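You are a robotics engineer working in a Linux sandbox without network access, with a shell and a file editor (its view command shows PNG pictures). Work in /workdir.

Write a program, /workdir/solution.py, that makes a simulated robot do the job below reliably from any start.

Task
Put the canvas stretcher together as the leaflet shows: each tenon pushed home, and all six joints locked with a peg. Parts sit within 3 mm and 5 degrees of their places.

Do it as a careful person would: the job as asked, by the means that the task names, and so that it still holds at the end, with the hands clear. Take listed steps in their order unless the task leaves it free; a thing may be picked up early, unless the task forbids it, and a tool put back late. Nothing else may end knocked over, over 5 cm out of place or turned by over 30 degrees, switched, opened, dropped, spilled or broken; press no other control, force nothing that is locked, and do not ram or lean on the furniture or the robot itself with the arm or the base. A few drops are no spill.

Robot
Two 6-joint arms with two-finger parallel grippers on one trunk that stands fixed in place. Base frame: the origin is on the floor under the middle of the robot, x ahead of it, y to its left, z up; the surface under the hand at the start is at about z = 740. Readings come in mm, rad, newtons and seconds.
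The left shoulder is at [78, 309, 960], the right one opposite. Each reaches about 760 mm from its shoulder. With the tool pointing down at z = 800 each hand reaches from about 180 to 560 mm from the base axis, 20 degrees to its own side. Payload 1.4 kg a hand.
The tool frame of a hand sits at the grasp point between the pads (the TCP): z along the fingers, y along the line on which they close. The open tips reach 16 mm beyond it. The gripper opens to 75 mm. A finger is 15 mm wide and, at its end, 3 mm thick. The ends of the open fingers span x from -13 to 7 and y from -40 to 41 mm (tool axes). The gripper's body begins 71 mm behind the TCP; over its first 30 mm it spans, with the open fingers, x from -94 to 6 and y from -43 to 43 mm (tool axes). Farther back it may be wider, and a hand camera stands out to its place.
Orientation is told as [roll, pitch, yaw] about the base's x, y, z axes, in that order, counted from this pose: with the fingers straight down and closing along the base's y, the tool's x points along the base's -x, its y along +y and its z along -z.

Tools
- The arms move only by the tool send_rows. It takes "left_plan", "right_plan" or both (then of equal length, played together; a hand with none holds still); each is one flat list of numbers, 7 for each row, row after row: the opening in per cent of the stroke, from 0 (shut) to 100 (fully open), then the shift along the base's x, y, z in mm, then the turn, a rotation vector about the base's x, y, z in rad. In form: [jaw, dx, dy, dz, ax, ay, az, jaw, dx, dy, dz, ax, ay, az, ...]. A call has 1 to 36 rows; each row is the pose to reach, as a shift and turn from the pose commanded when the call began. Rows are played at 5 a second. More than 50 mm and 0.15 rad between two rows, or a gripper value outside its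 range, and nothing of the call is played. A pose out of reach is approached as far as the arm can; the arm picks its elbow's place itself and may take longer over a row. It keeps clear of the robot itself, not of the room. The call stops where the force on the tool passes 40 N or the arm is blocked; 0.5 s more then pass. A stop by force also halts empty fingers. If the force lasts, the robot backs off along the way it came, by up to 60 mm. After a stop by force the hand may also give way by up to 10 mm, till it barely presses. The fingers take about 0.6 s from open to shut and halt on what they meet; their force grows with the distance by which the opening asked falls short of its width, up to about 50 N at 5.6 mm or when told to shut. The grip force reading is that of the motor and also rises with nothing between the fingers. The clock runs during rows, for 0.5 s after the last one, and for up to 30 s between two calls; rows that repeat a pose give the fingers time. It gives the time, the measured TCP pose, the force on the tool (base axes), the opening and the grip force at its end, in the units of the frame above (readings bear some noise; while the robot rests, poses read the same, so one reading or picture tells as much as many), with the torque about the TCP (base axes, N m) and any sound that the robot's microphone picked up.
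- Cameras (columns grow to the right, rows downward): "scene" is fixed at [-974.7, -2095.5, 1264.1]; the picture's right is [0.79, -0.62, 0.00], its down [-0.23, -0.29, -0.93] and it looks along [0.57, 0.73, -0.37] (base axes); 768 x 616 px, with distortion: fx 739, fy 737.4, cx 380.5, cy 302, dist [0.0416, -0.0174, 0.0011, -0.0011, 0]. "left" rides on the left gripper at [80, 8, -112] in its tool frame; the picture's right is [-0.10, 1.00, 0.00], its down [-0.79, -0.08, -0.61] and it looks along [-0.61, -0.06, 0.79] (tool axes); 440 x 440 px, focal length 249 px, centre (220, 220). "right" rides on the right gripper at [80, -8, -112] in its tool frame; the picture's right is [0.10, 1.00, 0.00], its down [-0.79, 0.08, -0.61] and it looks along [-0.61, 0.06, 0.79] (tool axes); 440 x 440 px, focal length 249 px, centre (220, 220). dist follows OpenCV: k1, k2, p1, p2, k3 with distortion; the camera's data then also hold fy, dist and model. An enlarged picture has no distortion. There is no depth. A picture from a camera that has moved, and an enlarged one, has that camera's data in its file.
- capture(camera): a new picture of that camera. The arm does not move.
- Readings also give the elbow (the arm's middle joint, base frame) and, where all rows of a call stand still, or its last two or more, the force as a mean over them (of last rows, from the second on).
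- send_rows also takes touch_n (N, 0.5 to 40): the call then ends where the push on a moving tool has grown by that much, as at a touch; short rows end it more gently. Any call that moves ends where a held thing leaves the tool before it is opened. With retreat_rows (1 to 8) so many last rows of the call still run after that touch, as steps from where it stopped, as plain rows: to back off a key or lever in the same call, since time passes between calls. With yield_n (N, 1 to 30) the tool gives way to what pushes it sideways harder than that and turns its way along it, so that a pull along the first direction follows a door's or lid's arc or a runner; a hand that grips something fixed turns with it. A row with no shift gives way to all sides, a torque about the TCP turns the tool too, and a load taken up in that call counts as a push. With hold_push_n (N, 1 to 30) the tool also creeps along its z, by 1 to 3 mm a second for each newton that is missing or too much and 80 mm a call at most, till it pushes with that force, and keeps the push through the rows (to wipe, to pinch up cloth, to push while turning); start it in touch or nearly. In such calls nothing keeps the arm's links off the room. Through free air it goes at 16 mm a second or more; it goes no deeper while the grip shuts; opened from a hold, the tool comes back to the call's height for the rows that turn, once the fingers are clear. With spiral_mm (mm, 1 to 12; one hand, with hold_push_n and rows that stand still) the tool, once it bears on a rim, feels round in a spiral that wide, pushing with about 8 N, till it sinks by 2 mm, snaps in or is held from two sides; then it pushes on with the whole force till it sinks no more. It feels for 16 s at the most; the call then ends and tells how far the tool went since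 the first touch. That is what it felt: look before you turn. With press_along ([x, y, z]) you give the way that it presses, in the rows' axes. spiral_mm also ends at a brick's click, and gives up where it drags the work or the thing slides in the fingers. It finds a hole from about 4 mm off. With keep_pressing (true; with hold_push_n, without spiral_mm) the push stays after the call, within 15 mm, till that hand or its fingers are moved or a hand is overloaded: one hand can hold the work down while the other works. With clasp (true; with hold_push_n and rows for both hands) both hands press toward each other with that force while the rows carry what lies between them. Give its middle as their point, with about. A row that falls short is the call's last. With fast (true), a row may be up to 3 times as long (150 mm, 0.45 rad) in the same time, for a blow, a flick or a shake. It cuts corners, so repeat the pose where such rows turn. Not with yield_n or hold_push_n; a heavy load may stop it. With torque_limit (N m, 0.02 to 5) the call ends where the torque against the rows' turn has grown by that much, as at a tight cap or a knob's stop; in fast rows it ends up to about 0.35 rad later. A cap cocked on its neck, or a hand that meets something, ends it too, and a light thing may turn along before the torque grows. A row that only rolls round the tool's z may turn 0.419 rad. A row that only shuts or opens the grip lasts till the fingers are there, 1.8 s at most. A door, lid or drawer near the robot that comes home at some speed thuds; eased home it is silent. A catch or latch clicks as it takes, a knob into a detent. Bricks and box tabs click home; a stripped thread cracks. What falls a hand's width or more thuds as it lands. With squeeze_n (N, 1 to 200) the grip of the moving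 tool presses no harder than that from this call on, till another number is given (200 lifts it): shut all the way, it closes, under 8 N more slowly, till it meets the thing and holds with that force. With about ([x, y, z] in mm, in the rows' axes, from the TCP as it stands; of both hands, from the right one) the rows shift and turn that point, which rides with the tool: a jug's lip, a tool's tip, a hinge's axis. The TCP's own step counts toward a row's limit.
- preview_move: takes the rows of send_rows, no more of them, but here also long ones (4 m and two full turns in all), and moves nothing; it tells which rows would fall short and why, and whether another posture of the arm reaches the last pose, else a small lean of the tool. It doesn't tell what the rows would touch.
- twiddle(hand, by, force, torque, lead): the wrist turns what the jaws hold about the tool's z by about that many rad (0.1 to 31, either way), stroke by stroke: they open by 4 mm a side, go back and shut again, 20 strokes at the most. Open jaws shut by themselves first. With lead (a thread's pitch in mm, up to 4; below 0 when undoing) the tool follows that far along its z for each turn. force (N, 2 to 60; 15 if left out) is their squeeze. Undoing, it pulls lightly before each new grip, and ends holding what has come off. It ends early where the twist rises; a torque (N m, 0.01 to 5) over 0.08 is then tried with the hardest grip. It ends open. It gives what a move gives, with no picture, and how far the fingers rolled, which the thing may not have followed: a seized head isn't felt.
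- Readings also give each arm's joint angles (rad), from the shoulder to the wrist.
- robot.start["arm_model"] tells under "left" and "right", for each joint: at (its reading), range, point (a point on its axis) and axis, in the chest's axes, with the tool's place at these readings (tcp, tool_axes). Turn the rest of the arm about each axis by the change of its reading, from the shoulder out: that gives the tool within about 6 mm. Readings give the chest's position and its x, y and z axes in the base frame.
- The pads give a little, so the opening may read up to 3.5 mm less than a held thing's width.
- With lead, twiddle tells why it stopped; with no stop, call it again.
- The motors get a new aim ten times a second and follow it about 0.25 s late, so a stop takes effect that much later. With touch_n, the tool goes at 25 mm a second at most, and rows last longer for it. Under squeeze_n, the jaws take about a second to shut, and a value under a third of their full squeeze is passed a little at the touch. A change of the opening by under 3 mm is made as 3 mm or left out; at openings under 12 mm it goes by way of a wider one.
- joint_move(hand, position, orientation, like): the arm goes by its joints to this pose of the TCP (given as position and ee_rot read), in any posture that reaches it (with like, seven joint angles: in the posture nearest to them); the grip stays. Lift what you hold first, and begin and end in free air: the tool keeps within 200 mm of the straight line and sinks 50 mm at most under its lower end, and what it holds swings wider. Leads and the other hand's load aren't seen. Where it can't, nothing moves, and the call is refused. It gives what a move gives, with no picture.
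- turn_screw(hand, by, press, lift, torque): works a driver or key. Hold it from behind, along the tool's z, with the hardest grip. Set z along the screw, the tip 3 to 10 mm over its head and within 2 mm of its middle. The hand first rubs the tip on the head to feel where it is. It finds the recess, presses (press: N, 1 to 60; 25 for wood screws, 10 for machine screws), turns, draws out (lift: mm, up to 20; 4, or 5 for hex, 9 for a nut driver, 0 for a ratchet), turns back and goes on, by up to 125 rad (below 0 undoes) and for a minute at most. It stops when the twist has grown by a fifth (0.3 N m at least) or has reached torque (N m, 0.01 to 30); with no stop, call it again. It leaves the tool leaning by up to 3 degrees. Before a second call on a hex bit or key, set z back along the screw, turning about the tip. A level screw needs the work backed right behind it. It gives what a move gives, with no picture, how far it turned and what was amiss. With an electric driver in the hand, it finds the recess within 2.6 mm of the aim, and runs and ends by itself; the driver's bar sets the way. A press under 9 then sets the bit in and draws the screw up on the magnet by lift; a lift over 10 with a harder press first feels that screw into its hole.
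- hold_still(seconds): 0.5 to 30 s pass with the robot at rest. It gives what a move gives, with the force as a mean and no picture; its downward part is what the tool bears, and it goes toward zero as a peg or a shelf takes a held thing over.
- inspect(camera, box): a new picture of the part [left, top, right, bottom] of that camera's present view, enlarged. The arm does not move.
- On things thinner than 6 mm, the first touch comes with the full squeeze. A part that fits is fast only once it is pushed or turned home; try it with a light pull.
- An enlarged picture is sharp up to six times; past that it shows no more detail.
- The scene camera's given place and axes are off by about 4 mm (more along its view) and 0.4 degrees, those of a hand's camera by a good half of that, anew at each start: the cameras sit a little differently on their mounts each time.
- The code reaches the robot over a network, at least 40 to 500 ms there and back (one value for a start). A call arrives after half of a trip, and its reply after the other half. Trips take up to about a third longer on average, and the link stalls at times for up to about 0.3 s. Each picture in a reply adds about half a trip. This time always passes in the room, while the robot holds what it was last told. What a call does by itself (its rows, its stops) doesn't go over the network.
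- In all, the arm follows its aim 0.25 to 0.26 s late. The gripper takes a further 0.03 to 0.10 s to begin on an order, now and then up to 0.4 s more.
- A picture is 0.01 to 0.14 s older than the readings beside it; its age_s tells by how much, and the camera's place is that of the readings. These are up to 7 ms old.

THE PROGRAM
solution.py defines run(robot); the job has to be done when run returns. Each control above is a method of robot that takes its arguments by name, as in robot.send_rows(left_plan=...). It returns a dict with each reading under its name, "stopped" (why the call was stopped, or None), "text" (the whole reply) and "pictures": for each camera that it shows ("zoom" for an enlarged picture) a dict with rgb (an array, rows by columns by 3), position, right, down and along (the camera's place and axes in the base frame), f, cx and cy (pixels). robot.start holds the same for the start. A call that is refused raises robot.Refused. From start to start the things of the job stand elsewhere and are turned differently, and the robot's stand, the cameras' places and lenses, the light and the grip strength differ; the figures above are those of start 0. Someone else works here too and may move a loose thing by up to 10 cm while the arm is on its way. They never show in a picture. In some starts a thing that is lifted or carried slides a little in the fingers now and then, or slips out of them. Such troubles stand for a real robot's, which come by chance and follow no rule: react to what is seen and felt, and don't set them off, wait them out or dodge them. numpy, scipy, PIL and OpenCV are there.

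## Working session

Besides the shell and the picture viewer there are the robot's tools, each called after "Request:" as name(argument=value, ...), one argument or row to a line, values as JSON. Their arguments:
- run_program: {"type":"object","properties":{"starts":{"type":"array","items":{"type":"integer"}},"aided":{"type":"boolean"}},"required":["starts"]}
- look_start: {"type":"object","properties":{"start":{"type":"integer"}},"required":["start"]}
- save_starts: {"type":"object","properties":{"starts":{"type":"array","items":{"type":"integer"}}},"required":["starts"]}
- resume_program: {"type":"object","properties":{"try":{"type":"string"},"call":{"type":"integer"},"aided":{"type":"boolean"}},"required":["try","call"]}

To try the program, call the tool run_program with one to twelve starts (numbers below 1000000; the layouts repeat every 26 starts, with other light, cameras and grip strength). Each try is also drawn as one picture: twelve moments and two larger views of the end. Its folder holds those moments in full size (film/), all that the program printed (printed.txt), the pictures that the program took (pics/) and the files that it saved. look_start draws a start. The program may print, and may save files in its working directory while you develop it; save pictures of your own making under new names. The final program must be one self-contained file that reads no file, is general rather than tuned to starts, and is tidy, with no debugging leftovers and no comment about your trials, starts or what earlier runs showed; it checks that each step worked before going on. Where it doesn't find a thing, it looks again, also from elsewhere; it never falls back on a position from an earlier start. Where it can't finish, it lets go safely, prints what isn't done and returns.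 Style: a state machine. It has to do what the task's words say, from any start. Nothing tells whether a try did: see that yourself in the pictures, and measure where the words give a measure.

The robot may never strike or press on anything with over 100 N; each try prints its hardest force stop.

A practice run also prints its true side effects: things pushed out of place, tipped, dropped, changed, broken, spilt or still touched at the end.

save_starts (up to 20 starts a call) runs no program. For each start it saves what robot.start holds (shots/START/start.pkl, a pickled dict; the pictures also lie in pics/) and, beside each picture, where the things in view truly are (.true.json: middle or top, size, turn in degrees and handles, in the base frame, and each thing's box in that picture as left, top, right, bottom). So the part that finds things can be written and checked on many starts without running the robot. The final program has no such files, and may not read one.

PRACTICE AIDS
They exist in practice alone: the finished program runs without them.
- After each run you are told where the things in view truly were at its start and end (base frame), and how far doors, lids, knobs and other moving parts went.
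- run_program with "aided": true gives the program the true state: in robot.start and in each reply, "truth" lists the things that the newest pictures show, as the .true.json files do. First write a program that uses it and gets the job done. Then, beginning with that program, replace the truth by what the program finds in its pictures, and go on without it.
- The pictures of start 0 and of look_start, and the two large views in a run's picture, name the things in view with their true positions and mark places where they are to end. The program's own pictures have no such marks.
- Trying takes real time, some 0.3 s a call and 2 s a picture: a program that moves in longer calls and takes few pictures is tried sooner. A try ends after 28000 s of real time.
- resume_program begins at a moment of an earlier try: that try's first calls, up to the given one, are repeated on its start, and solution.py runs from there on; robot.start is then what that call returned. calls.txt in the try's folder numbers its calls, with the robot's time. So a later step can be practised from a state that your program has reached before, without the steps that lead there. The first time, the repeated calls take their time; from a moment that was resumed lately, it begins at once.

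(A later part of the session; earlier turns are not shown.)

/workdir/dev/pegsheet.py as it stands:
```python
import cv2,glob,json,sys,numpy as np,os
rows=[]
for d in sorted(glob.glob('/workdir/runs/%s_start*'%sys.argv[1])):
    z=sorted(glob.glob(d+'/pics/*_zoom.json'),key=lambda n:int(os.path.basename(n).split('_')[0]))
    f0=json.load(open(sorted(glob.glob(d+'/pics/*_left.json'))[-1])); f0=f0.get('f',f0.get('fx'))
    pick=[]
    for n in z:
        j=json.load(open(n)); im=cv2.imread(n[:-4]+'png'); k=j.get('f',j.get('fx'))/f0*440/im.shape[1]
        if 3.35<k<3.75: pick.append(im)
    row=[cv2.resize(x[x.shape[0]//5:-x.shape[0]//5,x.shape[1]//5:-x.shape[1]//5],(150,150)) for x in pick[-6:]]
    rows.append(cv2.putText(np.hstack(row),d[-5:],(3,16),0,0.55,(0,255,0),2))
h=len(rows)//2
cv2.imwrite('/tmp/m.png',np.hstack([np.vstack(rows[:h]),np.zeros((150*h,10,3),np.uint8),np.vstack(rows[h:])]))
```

View /tmp/m.png

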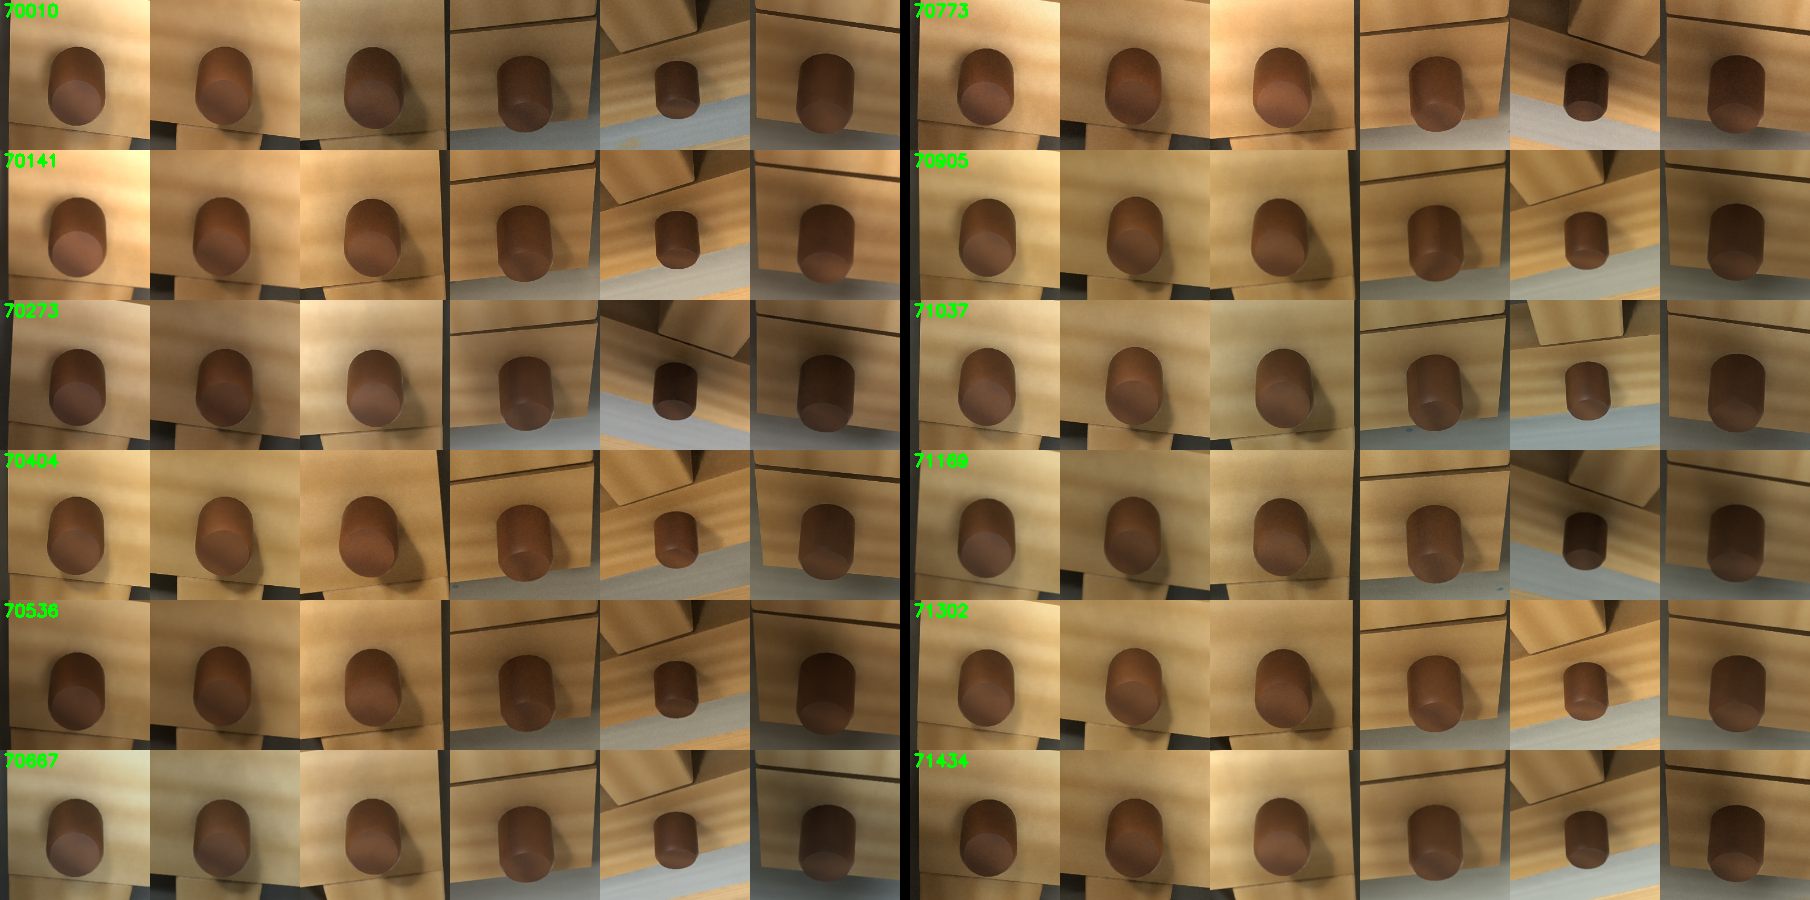

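Request:
run_program(
  starts=[80002,80134,80266,80398,80530,80661,80793,80925,81056,81187,81318,81449],
  aided=false,
)

```text
start 80002: the program ran to its end; ended at 1385 s after 672 calls; force stops 0; side effects: none; picture: runs/061_start80002/film.png
truly, at the start (base frame, mm): long stretcher bar middle [450.0, 69.0, 761.0], turned -91.0 degrees; long stretcher bar middle [570.0, 322.0, 761.0], turned 179.0 degrees; short stretcher bar middle [560.0, -158.0, 761.0], turned -91.0 degrees; short stretcher bar middle [559.0, -243.0, 761.0], turned -91.0 degrees; narrow cross brace middle [572.0, 412.0, 761.0], turned -91.0 degrees
truly, at the end (base frame, mm): long stretcher bar middle [636.0, 1.0, 761.0], turned 90.0 degrees; long stretcher bar middle [435.0, -1.0, 761.0], turned -90.0 degrees; short stretcher bar middle [534.0, -130.0, 761.0], turned -89.0 degrees; short stretcher bar middle [536.0, 130.0, 761.0], turned 91.0 degrees; narrow cross brace middle [535.0, 0.0, 761.0], turned 91.0 degrees; locking peg middle [633.0, -128.0, 768.0], turned 101.0 degrees; locking peg middle [634.0, 1.0, 768.0], turned 123.0 degrees; locking peg middle [436.0, -131.0, 768.0], turned -91.0 degrees; locking peg middle [635.0, 131.0, 768.0], turned 99.0 degrees; stretcher work board middle [565.0, 67.0, 755.0], turned -91.0 degrees
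Done: all six joints are closed and locked.

start 80134: the program ran to its end; ended at 1250 s after 673 calls; force stops 0; side effects: none; picture: runs/061_start80134/film.png
truly, at the start (base frame, mm): long stretcher bar middle [449.0, 45.0, 761.0], turned -91.0 degrees; long stretcher bar middle [568.0, 298.0, 761.0], turned 179.0 degrees; short stretcher bar middle [561.0, -182.0, 761.0], turned -91.0 degrees; short stretcher bar middle [559.0, -267.0, 761.0], turned -91.0 degrees; narrow cross brace middle [569.0, 388.0, 761.0], turned -91.0 degrees; locking peg middle [433.0, -345.0, 768.0], turned -91.0 degrees; locking peg middle [483.0, -345.0, 768.0], turned -91.0 degrees; locking peg middle [533.0, -346.0, 768.0], turned -91.0 degrees; locking peg middle [583.0, -347.0, 768.0], turned -91.0 degrees; locking peg middle [633.0, -348.0, 768.0], turned -91.0 degrees; locking peg middle [683.0, -348.0, 768.0], turned -91.0 degrees; stretcher work board middle [564.0, 43.0, 755.0], turned -91.0 degrees
truly, at the end (base frame, mm): long stretcher bar middle [637.0, 2.0, 761.0], turned 90.0 degrees; long stretcher bar middle [436.0, 0.0, 761.0], turned -90.0 degrees; short stretcher bar middle [536.0, -129.0, 761.0], turned -89.0 degrees; short stretcher bar middle [537.0, 131.0, 761.0], turned 91.0 degrees; narrow cross brace middle [537.0, 1.0, 761.0], turned 91.0 degrees; locking peg middle [635.0, -128.0, 768.0], turned 101.0 degrees; locking peg middle [439.0, 130.0, 768.0], turned -72.0 degrees; locking peg middle [635.0, 2.0, 768.0], turned 79.0 degrees; locking peg middle [439.0, 0.0, 768.0], turned -91.0 degrees; locking peg middle [438.0, -130.0, 768.0], turned -93.0 degrees; locking peg middle [635.0, 131.0, 768.0], turned 79.0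 degrees
Done: all six joints are closed and locked.

start 80266: the program ran to its end; ended at 1529 s after 667 calls; force stops 0; side effects: none; picture: runs/061_start80266/film.png
truly, at the start (base frame, mm): long stretcher bar middle [451.0, 84.0, 761.0], turned -92.0 degrees; long stretcher bar middle [575.0, 335.0, 761.0], turned 178.0 degrees; short stretcher bar middle [559.0, -145.0, 761.0], turned -92.0 degrees; short stretcher bar middle [556.0, -230.0, 761.0], turned -92.0 degrees; narrow cross brace middle [578.0, 425.0, 761.0], turned -92.0 degrees; locking peg middle [428.0, -306.0, 768.0], turned -92.0 degrees; locking peg middle [628.0, -312.0, 768.0], turned -92.0 degrees; locking peg middle [678.0, -314.0, 768.0], turned -92.0 degrees
truly, at the end (base frame, mm): long stretcher bar middle [639.0, -7.0, 761.0], turned 89.0 degrees; long stretcher bar middle [438.0, -6.0, 761.0], turned -91.0 degrees; short stretcher bar middle [536.0, -137.0, 761.0], turned -90.0 degrees; short stretcher bar middle [540.0, 123.0, 761.0], turned 90.0 degrees; narrow cross brace middle [538.0, -7.0, 761.0], turned 90.0 degrees; locking peg middle [634.0, -137.0, 768.0], turned 123.0 degrees; locking peg middle [636.0, -7.0, 768.0], turned 100.0 degrees; locking peg middle [438.0, -136.0, 768.0], turned -92.0 degrees; locking peg middle [639.0, 123.0, 768.0], turned 69.0 degrees; stretcher work board middle [566.0, 80.0, 755.0], turned -92.0 degrees
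Done: all six joints are closed and locked.

start 80398: the program ran to its end; ended at 1240 s after 630 calls; force stops 0; side effects: none; picture: runs/061_start80398/film.png
truly, at the start (base frame, mm): long stretcher bar middle [453.0, 56.0, 761.0], turned -92.0 degrees; long stretcher bar middle [579.0, 306.0, 761.0], turned 178.0 degrees; short stretcher bar middle [559.0, -174.0, 761.0], turned -92.0 degrees; short stretcher bar middle [555.0, -258.0, 761.0], turned -92.0 degrees; narrow cross brace middle [583.0, 396.0, 761.0], turned -92.0 degrees; locking peg middle [627.0, -342.0, 768.0], turned -92.0 degrees; locking peg middle [677.0, -344.0, 768.0], turned -92.0 degrees
truly, at the end (base frame, mm): long stretcher bar middle [642.0, -4.0, 761.0], turned 87.0 degrees; long stretcher bar middle [441.0, 4.0, 761.0], turned -93.0 degrees; short stretcher bar middle [535.0, -130.0, 761.0], turned -92.0 degrees; short stretcher bar middle [548.0, 130.0, 761.0], turned 88.0 degrees; narrow cross brace middle [542.0, 0.0, 761.0], turned 88.0 degrees; locking peg middle [633.0, -134.0, 768.0], turned 121.0 degrees; locking peg middle [640.0, -4.0, 768.0], turned 76.0 degrees; locking peg middle [437.0, -126.0, 768.0], turned -94.0 degrees; locking peg middle [646.0, 126.0, 768.0], turned 76.0 degrees
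Done: all six joints are closed and locked.

start 80530: the program ran to its end; ended at 1416 s after 648 calls; force stops 0; side effects: none; picture: runs/061_start80530/film.png
truly, at the start (base frame, mm): long stretcher bar middle [446.0, 83.0, 761.0], turned -91.0 degrees; long stretcher bar middle [567.0, 336.0, 761.0], turned 179.0 degrees; short stretcher bar middle [556.0, -144.0, 761.0], turned -91.0 degrees; short stretcher bar middle [554.0, -229.0, 761.0], turned -91.0 degrees; narrow cross brace middle [569.0, 426.0, 761.0], turned -91.0 degrees; locking peg middle [427.0, -306.0, 768.0], turned -91.0 degrees; locking peg middle [677.0, -312.0, 768.0], turned -91.0 degrees
truly, at the end (base frame, mm): long stretcher bar middle [627.0, -10.0, 761.0], turned 89.0 degrees; long stretcher bar middle [426.0, -9.0, 761.0], turned -91.0 degrees; short stretcher bar middle [523.0, -139.0, 761.0], turned -90.0 degrees; short stretcher bar middle [529.0, 121.0, 761.0], turned 90.0 degrees; narrow cross brace middle [526.0, -9.0, 761.0], turned 90.0 degrees; locking peg middle [621.0, -140.0, 768.0], turned 100.0 degrees; locking peg middle [624.0, -10.0, 768.0], turned 78.0 degrees; locking peg middle [425.0, -138.0, 768.0], turned -91.0 degrees; locking peg middle [627.0, 120.0, 768.0], turned 97.0 degrees; stretcher work board middle [561.0, 81.0, 755.0], turned -91.0 degrees
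Done: all six joints are closed and locked.

start 80661: the program ran to its end; ended at 1292 s after 675 calls; force stops 0; side effects: none; picture: runs/061_start80661/film.png
truly, at the start (base frame, mm): long stretcher bar middle [447.0, 66.0, 761.0], turned -92.0 degrees; long stretcher bar middle [570.0, 317.0, 761.0], turned 178.0 degrees; short stretcher bar middle [555.0, -163.0, 761.0], turned -92.0 degrees; short stretcher bar middle [553.0, -248.0, 761.0], turned -92.0 degrees; narrow cross brace middle [573.0, 407.0, 761.0], turned -92.0 degrees; locking peg middle [425.0, -324.0, 768.0], turned -92.0 degrees; locking peg middle [475.0, -326.0, 768.0], turned -92.0 degrees; locking peg middle [525.0, -327.0, 768.0], turned -92.0 degrees; locking peg middle [575.0, -329.0, 768.0], turned -92.0 degrees; locking peg middle [625.0, -330.0, 768.0], turned -92.0 degrees; locking peg middle [675.0, -332.0, 768.0], turned -92.0 degrees
truly, at the end (base frame, mm): long stretcher bar middle [637.0, -14.0, 761.0], turned 88.0 degrees; long stretcher bar middle [436.0, -11.0, 761.0], turned -92.0 degrees; short stretcher bar middle [533.0, -143.0, 761.0], turned -91.0 degrees; short stretcher bar middle [540.0, 117.0, 761.0], turned 89.0 degrees; narrow cross brace middle [537.0, -13.0, 761.0], turned 89.0 degrees; locking peg middle [631.0, -144.0, 768.0], turned 122.0 degrees; locking peg middle [635.0, -14.0, 768.0], turned 77.0 degrees; locking peg middle [435.0, -141.0, 768.0], turned -92.0 degrees; locking peg middle [639.0, 116.0, 768.0], turned 80.0 degrees; stretcher work board middle [562.0, 62.0, 755.0], turned -92.0 degrees
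Setback: stopped in row 9 (left hand): the held thing left the tool; the commanded pose is now the measured one
Setback: stopped in row 6 (left hand): the held thing left the tool; the commanded pose is now the measured one
Done: all six joints are closed and locked.

start 80793: the program ran to its end; ended at 1341 s after 677 calls; force stops 0; side effects: none; picture: runs/061_start80793/film.png
truly, at the start (base frame, mm): long stretcher bar middle [453.0, 41.0, 761.0], turned -90.0 degrees; long stretcher bar middle [568.0, 296.0, 761.0], turned -180.0 degrees; short stretcher bar middle [569.0, -184.0, 761.0], turned -90.0 degrees; short stretcher bar middle [569.0, -269.0, 761.0], turned -90.0 degrees; narrow cross brace middle [568.0, 386.0, 761.0], turned -90.0 degrees; locking peg middle [444.0, -349.0, 768.0], turned -90.0 degrees; locking peg middle [494.0, -349.0, 768.0], turned -90.0 degrees; locking peg middle [544.0, -349.0, 768.0], turned -90.0 degrees; locking peg middle [594.0, -349.0, 768.0], turned -90.0 degrees; locking peg middle [644.0, -349.0, 768.0], turned -90.0 degrees; locking peg middle [694.0, -349.0, 768.0], turned -90.0 degrees
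truly, at the end (base frame, mm): long stretcher bar middle [644.0, -8.0, 761.0], turned 89.0 degrees; long stretcher bar middle [443.0, -7.0, 761.0], turned -91.0 degrees; short stretcher bar middle [541.0, -137.0, 761.0], turned -90.0 degrees; short stretcher bar middle [546.0, 123.0, 761.0], turned 90.0 degrees; narrow cross brace middle [544.0, -7.0, 761.0], turned 90.0 degrees; locking peg middle [639.0, -138.0, 768.0], turned 123.0 degrees; locking peg middle [642.0, -8.0, 768.0], turned 78.0 degrees; locking peg middle [446.0, -7.0, 768.0], turned -90.0 degrees; locking peg middle [443.0, -137.0, 768.0], turned -90.0 degrees; locking peg middle [645.0, 122.0, 768.0], turned 100.0 degrees; stretcher work board middle [568.0, 41.0, 755.0], turned -90.0 degrees
Done: all six joints are closed and locked.

start 80925: the program ran to its end; ended at 1297 s after 631 calls; force stops 0; side effects: none; picture: runs/061_start80925/film.png
truly, at the start (base frame, mm): long stretcher bar middle [454.0, 39.0, 761.0], turned -91.0 degrees; long stretcher bar middle [574.0, 292.0, 761.0], turned 179.0 degrees; short stretcher bar middle [564.0, -188.0, 761.0], turned -91.0 degrees; short stretcher bar middle [562.0, -273.0, 761.0], turned -91.0 degrees; narrow cross brace middle [576.0, 382.0, 761.0], turned -91.0 degrees; locking peg middle [436.0, -351.0, 768.0], turned -91.0 degrees; locking peg middle [486.0, -352.0, 768.0], turned -91.0 degrees; locking peg middle [536.0, -353.0, 768.0], turned -91.0 degrees; locking peg middle [586.0, -354.0, 768.0], turned -91.0 degrees; locking peg middle [636.0, -355.0, 768.0], turned -91.0 degrees; locking peg middle [686.0, -356.0, 768.0], turned -91.0 degrees
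truly, at the end (base frame, mm): long stretcher bar middle [641.0, -7.0, 761.0], turned 89.0 degrees; long stretcher bar middle [440.0, -6.0, 761.0], turned -91.0 degrees; short stretcher bar middle [537.0, -136.0, 761.0], turned -90.0 degrees; short stretcher bar middle [543.0, 124.0, 761.0], turned 90.0 degrees; narrow cross brace middle [540.0, -6.0, 761.0], turned 90.0 degrees; locking peg middle [635.0, -137.0, 768.0], turned 101.0 degrees; locking peg middle [445.0, 124.0, 768.0], turned -61.0 degrees; locking peg middle [638.0, -7.0, 768.0], turned 100.0 degrees; locking peg middle [442.0, -6.0, 768.0], turned -92.0 degrees; locking peg middle [439.0, -136.0, 768.0], turned -92.0 degrees; locking peg middle [641.0, 123.0, 768.0], turned 100.0 degrees
Setback: the long bar is not where it was
Done: all six joints are closed and locked.

start 81056: the program ran to its end; ended at 1259 s after 664 calls; force stops 0; side effects: none; picture: runs/061_start81056/film.png
truly, at the start (base frame, mm): long stretcher bar middle [457.0, 46.0, 761.0], turned -92.0 degrees; long stretcher bar middle [579.0, 298.0, 761.0], turned 178.0 degrees; short stretcher bar middle [566.0, -182.0, 761.0], turned -92.0 degrees; short stretcher bar middle [563.0, -267.0, 761.0], turned -92.0 degrees; narrow cross brace middle [582.0, 388.0, 761.0], turned -92.0 degrees; locking peg middle [586.0, -348.0, 768.0], turned -92.0 degrees; locking peg middle [636.0, -349.0, 768.0], turned -92.0 degrees; locking peg middle [686.0, -351.0, 768.0], turned -92.0 degrees; stretcher work board middle [572.0, 43.0, 755.0], turned -92.0 degrees
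truly, at the end (base frame, mm): long stretcher bar middle [641.0, -5.0, 761.0], turned 89.0 degrees; long stretcher bar middle [440.0, -4.0, 761.0], turned -91.0 degrees; short stretcher bar middle [539.0, -135.0, 761.0], turned -90.0 degrees; short stretcher bar middle [542.0, 125.0, 761.0], turned 90.0 degrees; narrow cross brace middle [541.0, -5.0, 761.0], turned 90.0 degrees; locking peg middle [637.0, -135.0, 768.0], turned 123.0 degrees; locking peg middle [638.0, -6.0, 768.0], turned 78.0 degrees; locking peg middle [441.0, -134.0, 768.0], turned -91.0 degrees; locking peg middle [640.0, 124.0, 768.0], turned 100.0 degrees
Setback: stopped in row 4 (left hand): the held thing left the tool; the commanded pose is now the measured one
Done: all six joints are closed and locked.

start 81187: the program ran to its end; ended at 1696 s after 705 calls; force stops 0; side effects: none; picture: runs/061_start81187/film.png
truly, at the start (base frame, mm): long stretcher bar middle [450.0, 40.0, 761.0], turned -92.0 degrees; long stretcher bar middle [573.0, 291.0, 761.0], turned 178.0 degrees; short stretcher bar middle [558.0, -189.0, 761.0], turned -92.0 degrees; short stretcher bar middle [555.0, -274.0, 761.0], turned -92.0 degrees; narrow cross brace middle [576.0, 381.0, 761.0], turned -92.0 degrees; locking peg middle [428.0, -350.0, 768.0], turned -92.0 degrees; locking peg middle [478.0, -351.0, 768.0], turned -92.0 degrees; locking peg middle [528.0, -353.0, 768.0], turned -92.0 degrees; locking peg middle [578.0, -355.0, 768.0], turned -92.0 degrees; locking peg middle [628.0, -356.0, 768.0], turned -92.0 degrees; locking peg middle [677.0, -358.0, 768.0], turned -92.0 degrees; stretcher work board middle [565.0, 36.0, 755.0], turned -92.0 degrees
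truly, at the end (base frame, mm): long stretcher bar middle [636.0, -6.0, 761.0], turned 89.0 degrees; long stretcher bar middle [435.0, -5.0, 761.0], turned -91.0 degrees; short stretcher bar middle [533.0, -135.0, 761.0], turned -90.0 degrees; short stretcher bar middle [537.0, 125.0, 761.0], turned 90.0 degrees; narrow cross brace middle [536.0, -5.0, 761.0], turned 90.0 degrees; locking peg middle [632.0, -135.0, 768.0], turned 123.0 degrees; locking peg middle [634.0, -6.0, 768.0], turned 78.0 degrees; locking peg middle [435.0, -135.0, 768.0], turned -92.0 degrees; locking peg middle [636.0, 124.0, 768.0], turned 101.0 degrees
Setback: stopped in row 13 (left hand): the held thing left the tool; the commanded pose is now the measured one
Setback: stopped in row 6 (left hand): the held thing left the tool; the commanded pose is now the measured one
Done: all six joints are closed and locked.

start 81318: the program ran to its end; ended at 1276 s after 645 calls; force stops 0; side effects: none; picture: runs/061_start81318/film.png
truly, at the start (base frame, mm): long stretcher bar middle [441.0, 35.0, 761.0], turned -91.0 degrees; long stretcher bar middle [560.0, 289.0, 761.0], turned 179.0 degrees; short stretcher bar middle [553.0, -191.0, 761.0], turned -91.0 degrees; short stretcher bar middle [552.0, -276.0, 761.0], turned -91.0 degrees; narrow cross brace middle [561.0, 379.0, 761.0], turned -91.0 degrees; locking peg middle [426.0, -355.0, 768.0], turned -91.0 degrees; locking peg middle [476.0, -355.0, 768.0], turned -91.0 degrees; locking peg middle [526.0, -356.0, 768.0], turned -91.0 degrees; locking peg middle [576.0, -357.0, 768.0], turned -91.0 degrees; locking peg middle [626.0, -357.0, 768.0], turned -91.0 degrees; locking peg middle [676.0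, -358.0, 768.0], turned -91.0 degrees
truly, at the end (base frame, mm): long stretcher bar middle [625.0, 10.0, 761.0], turned 90.0 degrees; long stretcher bar middle [424.0, 8.0, 761.0], turned -90.0 degrees; short stretcher bar middle [524.0, -121.0, 761.0], turned -89.0 degrees; short stretcher bar middle [526.0, 139.0, 761.0], turned 91.0 degrees; narrow cross brace middle [525.0, 9.0, 761.0], turned 91.0 degrees; locking peg middle [622.0, -119.0, 768.0], turned 107.0 degrees; locking peg middle [623.0, 10.0, 768.0], turned 79.0 degrees; locking peg middle [426.0, -122.0, 768.0], turned -92.0 degrees; locking peg middle [624.0, 140.0, 768.0], turned 78.0 degrees
Setback: the long bar is not where it was
Done: all six joints are closed and locked.

start 81449: the program ran to its end; ended at 1489 s after 678 calls; force stops 0; side effects: none; picture: runs/061_start81449/film.png
truly, at the start (base frame, mm): long stretcher bar middle [446.0, 27.0, 761.0], turned -90.0 degrees; long stretcher bar middle [561.0, 282.0, 761.0], turned -180.0 degrees; short stretcher bar middle [561.0, -198.0, 761.0], turned -90.0 degrees; short stretcher bar middle [561.0, -283.0, 761.0], turned -90.0 degrees; narrow cross brace middle [561.0, 372.0, 761.0], turned -90.0 degrees
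truly, at the end (base frame, mm): long stretcher bar middle [630.0, -10.0, 761.0], turned 91.0 degrees; long stretcher bar middle [429.0, -15.0, 761.0], turned -89.0 degrees; short stretcher bar middle [530.0, -143.0, 761.0], turned -88.0 degrees; short stretcher bar middle [528.0, 117.0, 761.0], turned 92.0 degrees; narrow cross brace middle [529.0, -13.0, 761.0], turned 92.0 degrees; locking peg middle [628.0, -140.0, 768.0], turned 147.0 degrees; locking peg middle [627.0, -10.0, 768.0], turned 102.0 degrees; locking peg middle [432.0, -145.0, 768.0], turned -90.0 degrees; locking peg middle [626.0, 120.0, 768.0], turned 102.0 degrees
Setback: the long bar is not where it was
Done: all six joints are closed and locked.
```

```bash
cd /workdir && python3 dev/pegsheet.py 061; cmp solution.py runs/061_start81449/solution.py && cmp solution.py runs/060_start70010/solution.py && echo same; cat runs/06[01]_start*/printed.txt | cut -c1-200 | sed -E 's/stopped in row [0-9]+ \([a-z]+ hand\)//; s/the (long bar|short bar|brace|peg)/the part/' | sort | uniq -c; echo; grep -l "left the tool" runs/06[01]_start*/printed.txt | wc -l; grep -l "not where" runs/06[01]_start*/printed.txt | wc -l; grep -n "#" solution.py | grep -iv "^[0-9]*: *# ----" | grep -i "trial\|start [0-9]\|run \|earlier\|debug\|todo"
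```

```text
same
     24 Done: all six joints are closed and locked.
     11 Setback: : the held thing left the tool; the commanded pose is now the measured one
      8 Setback: the part is not where it was

7
8
```

View /tmp/m.png

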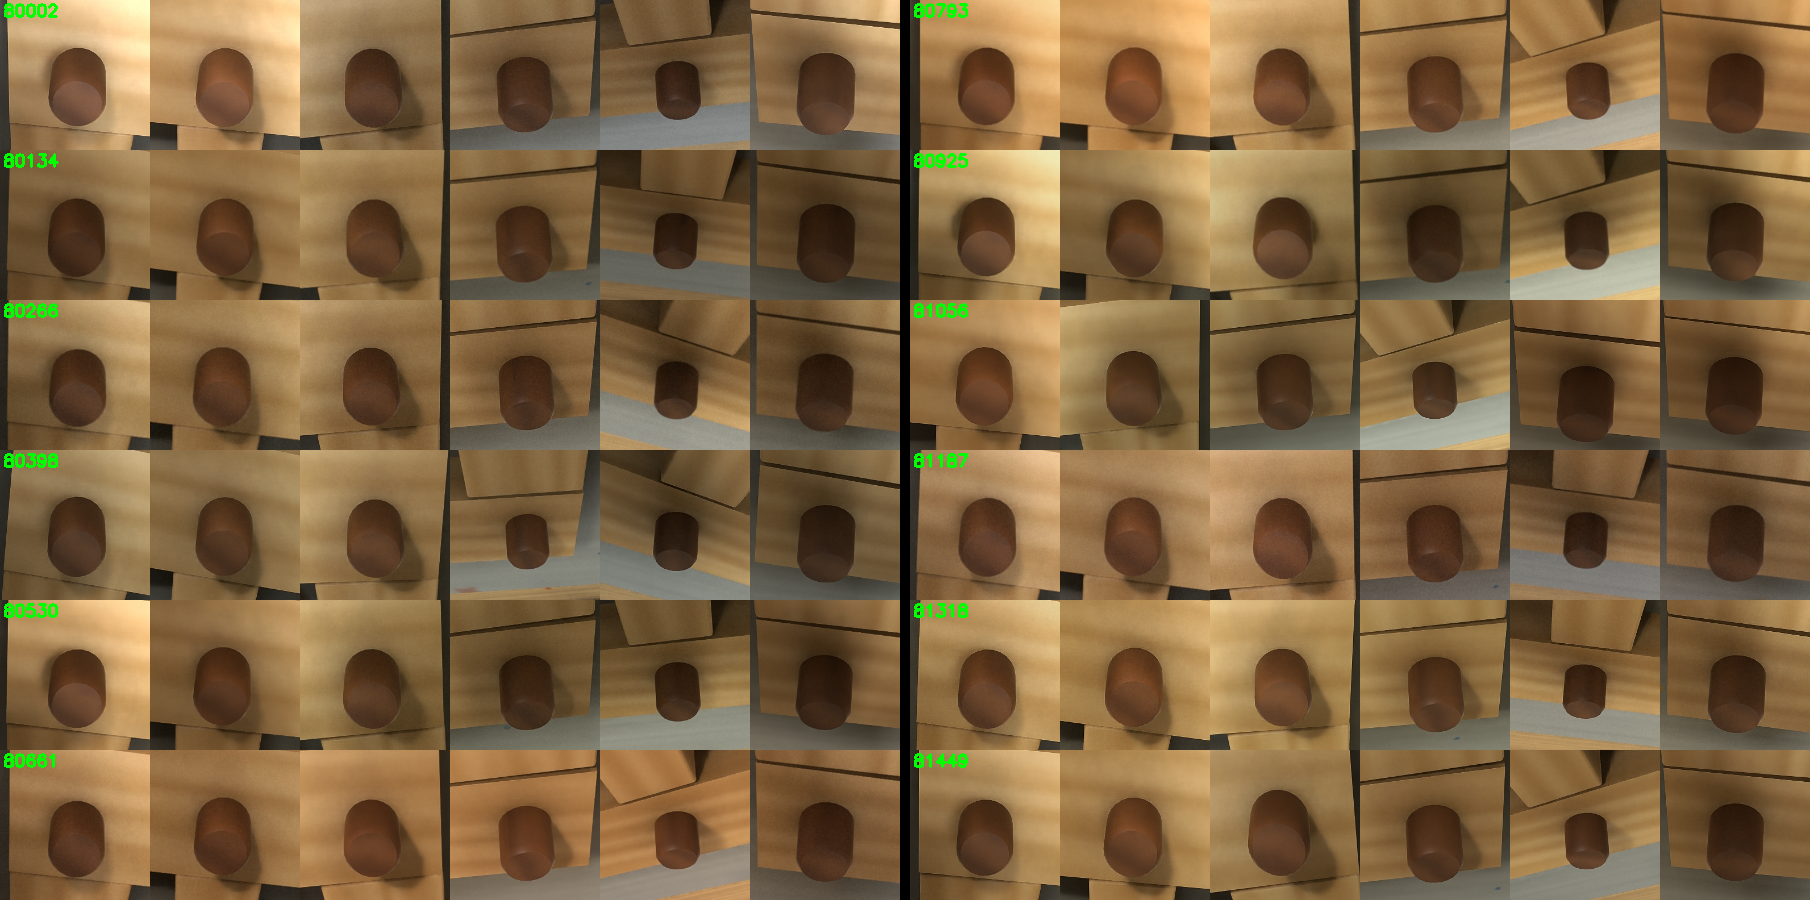

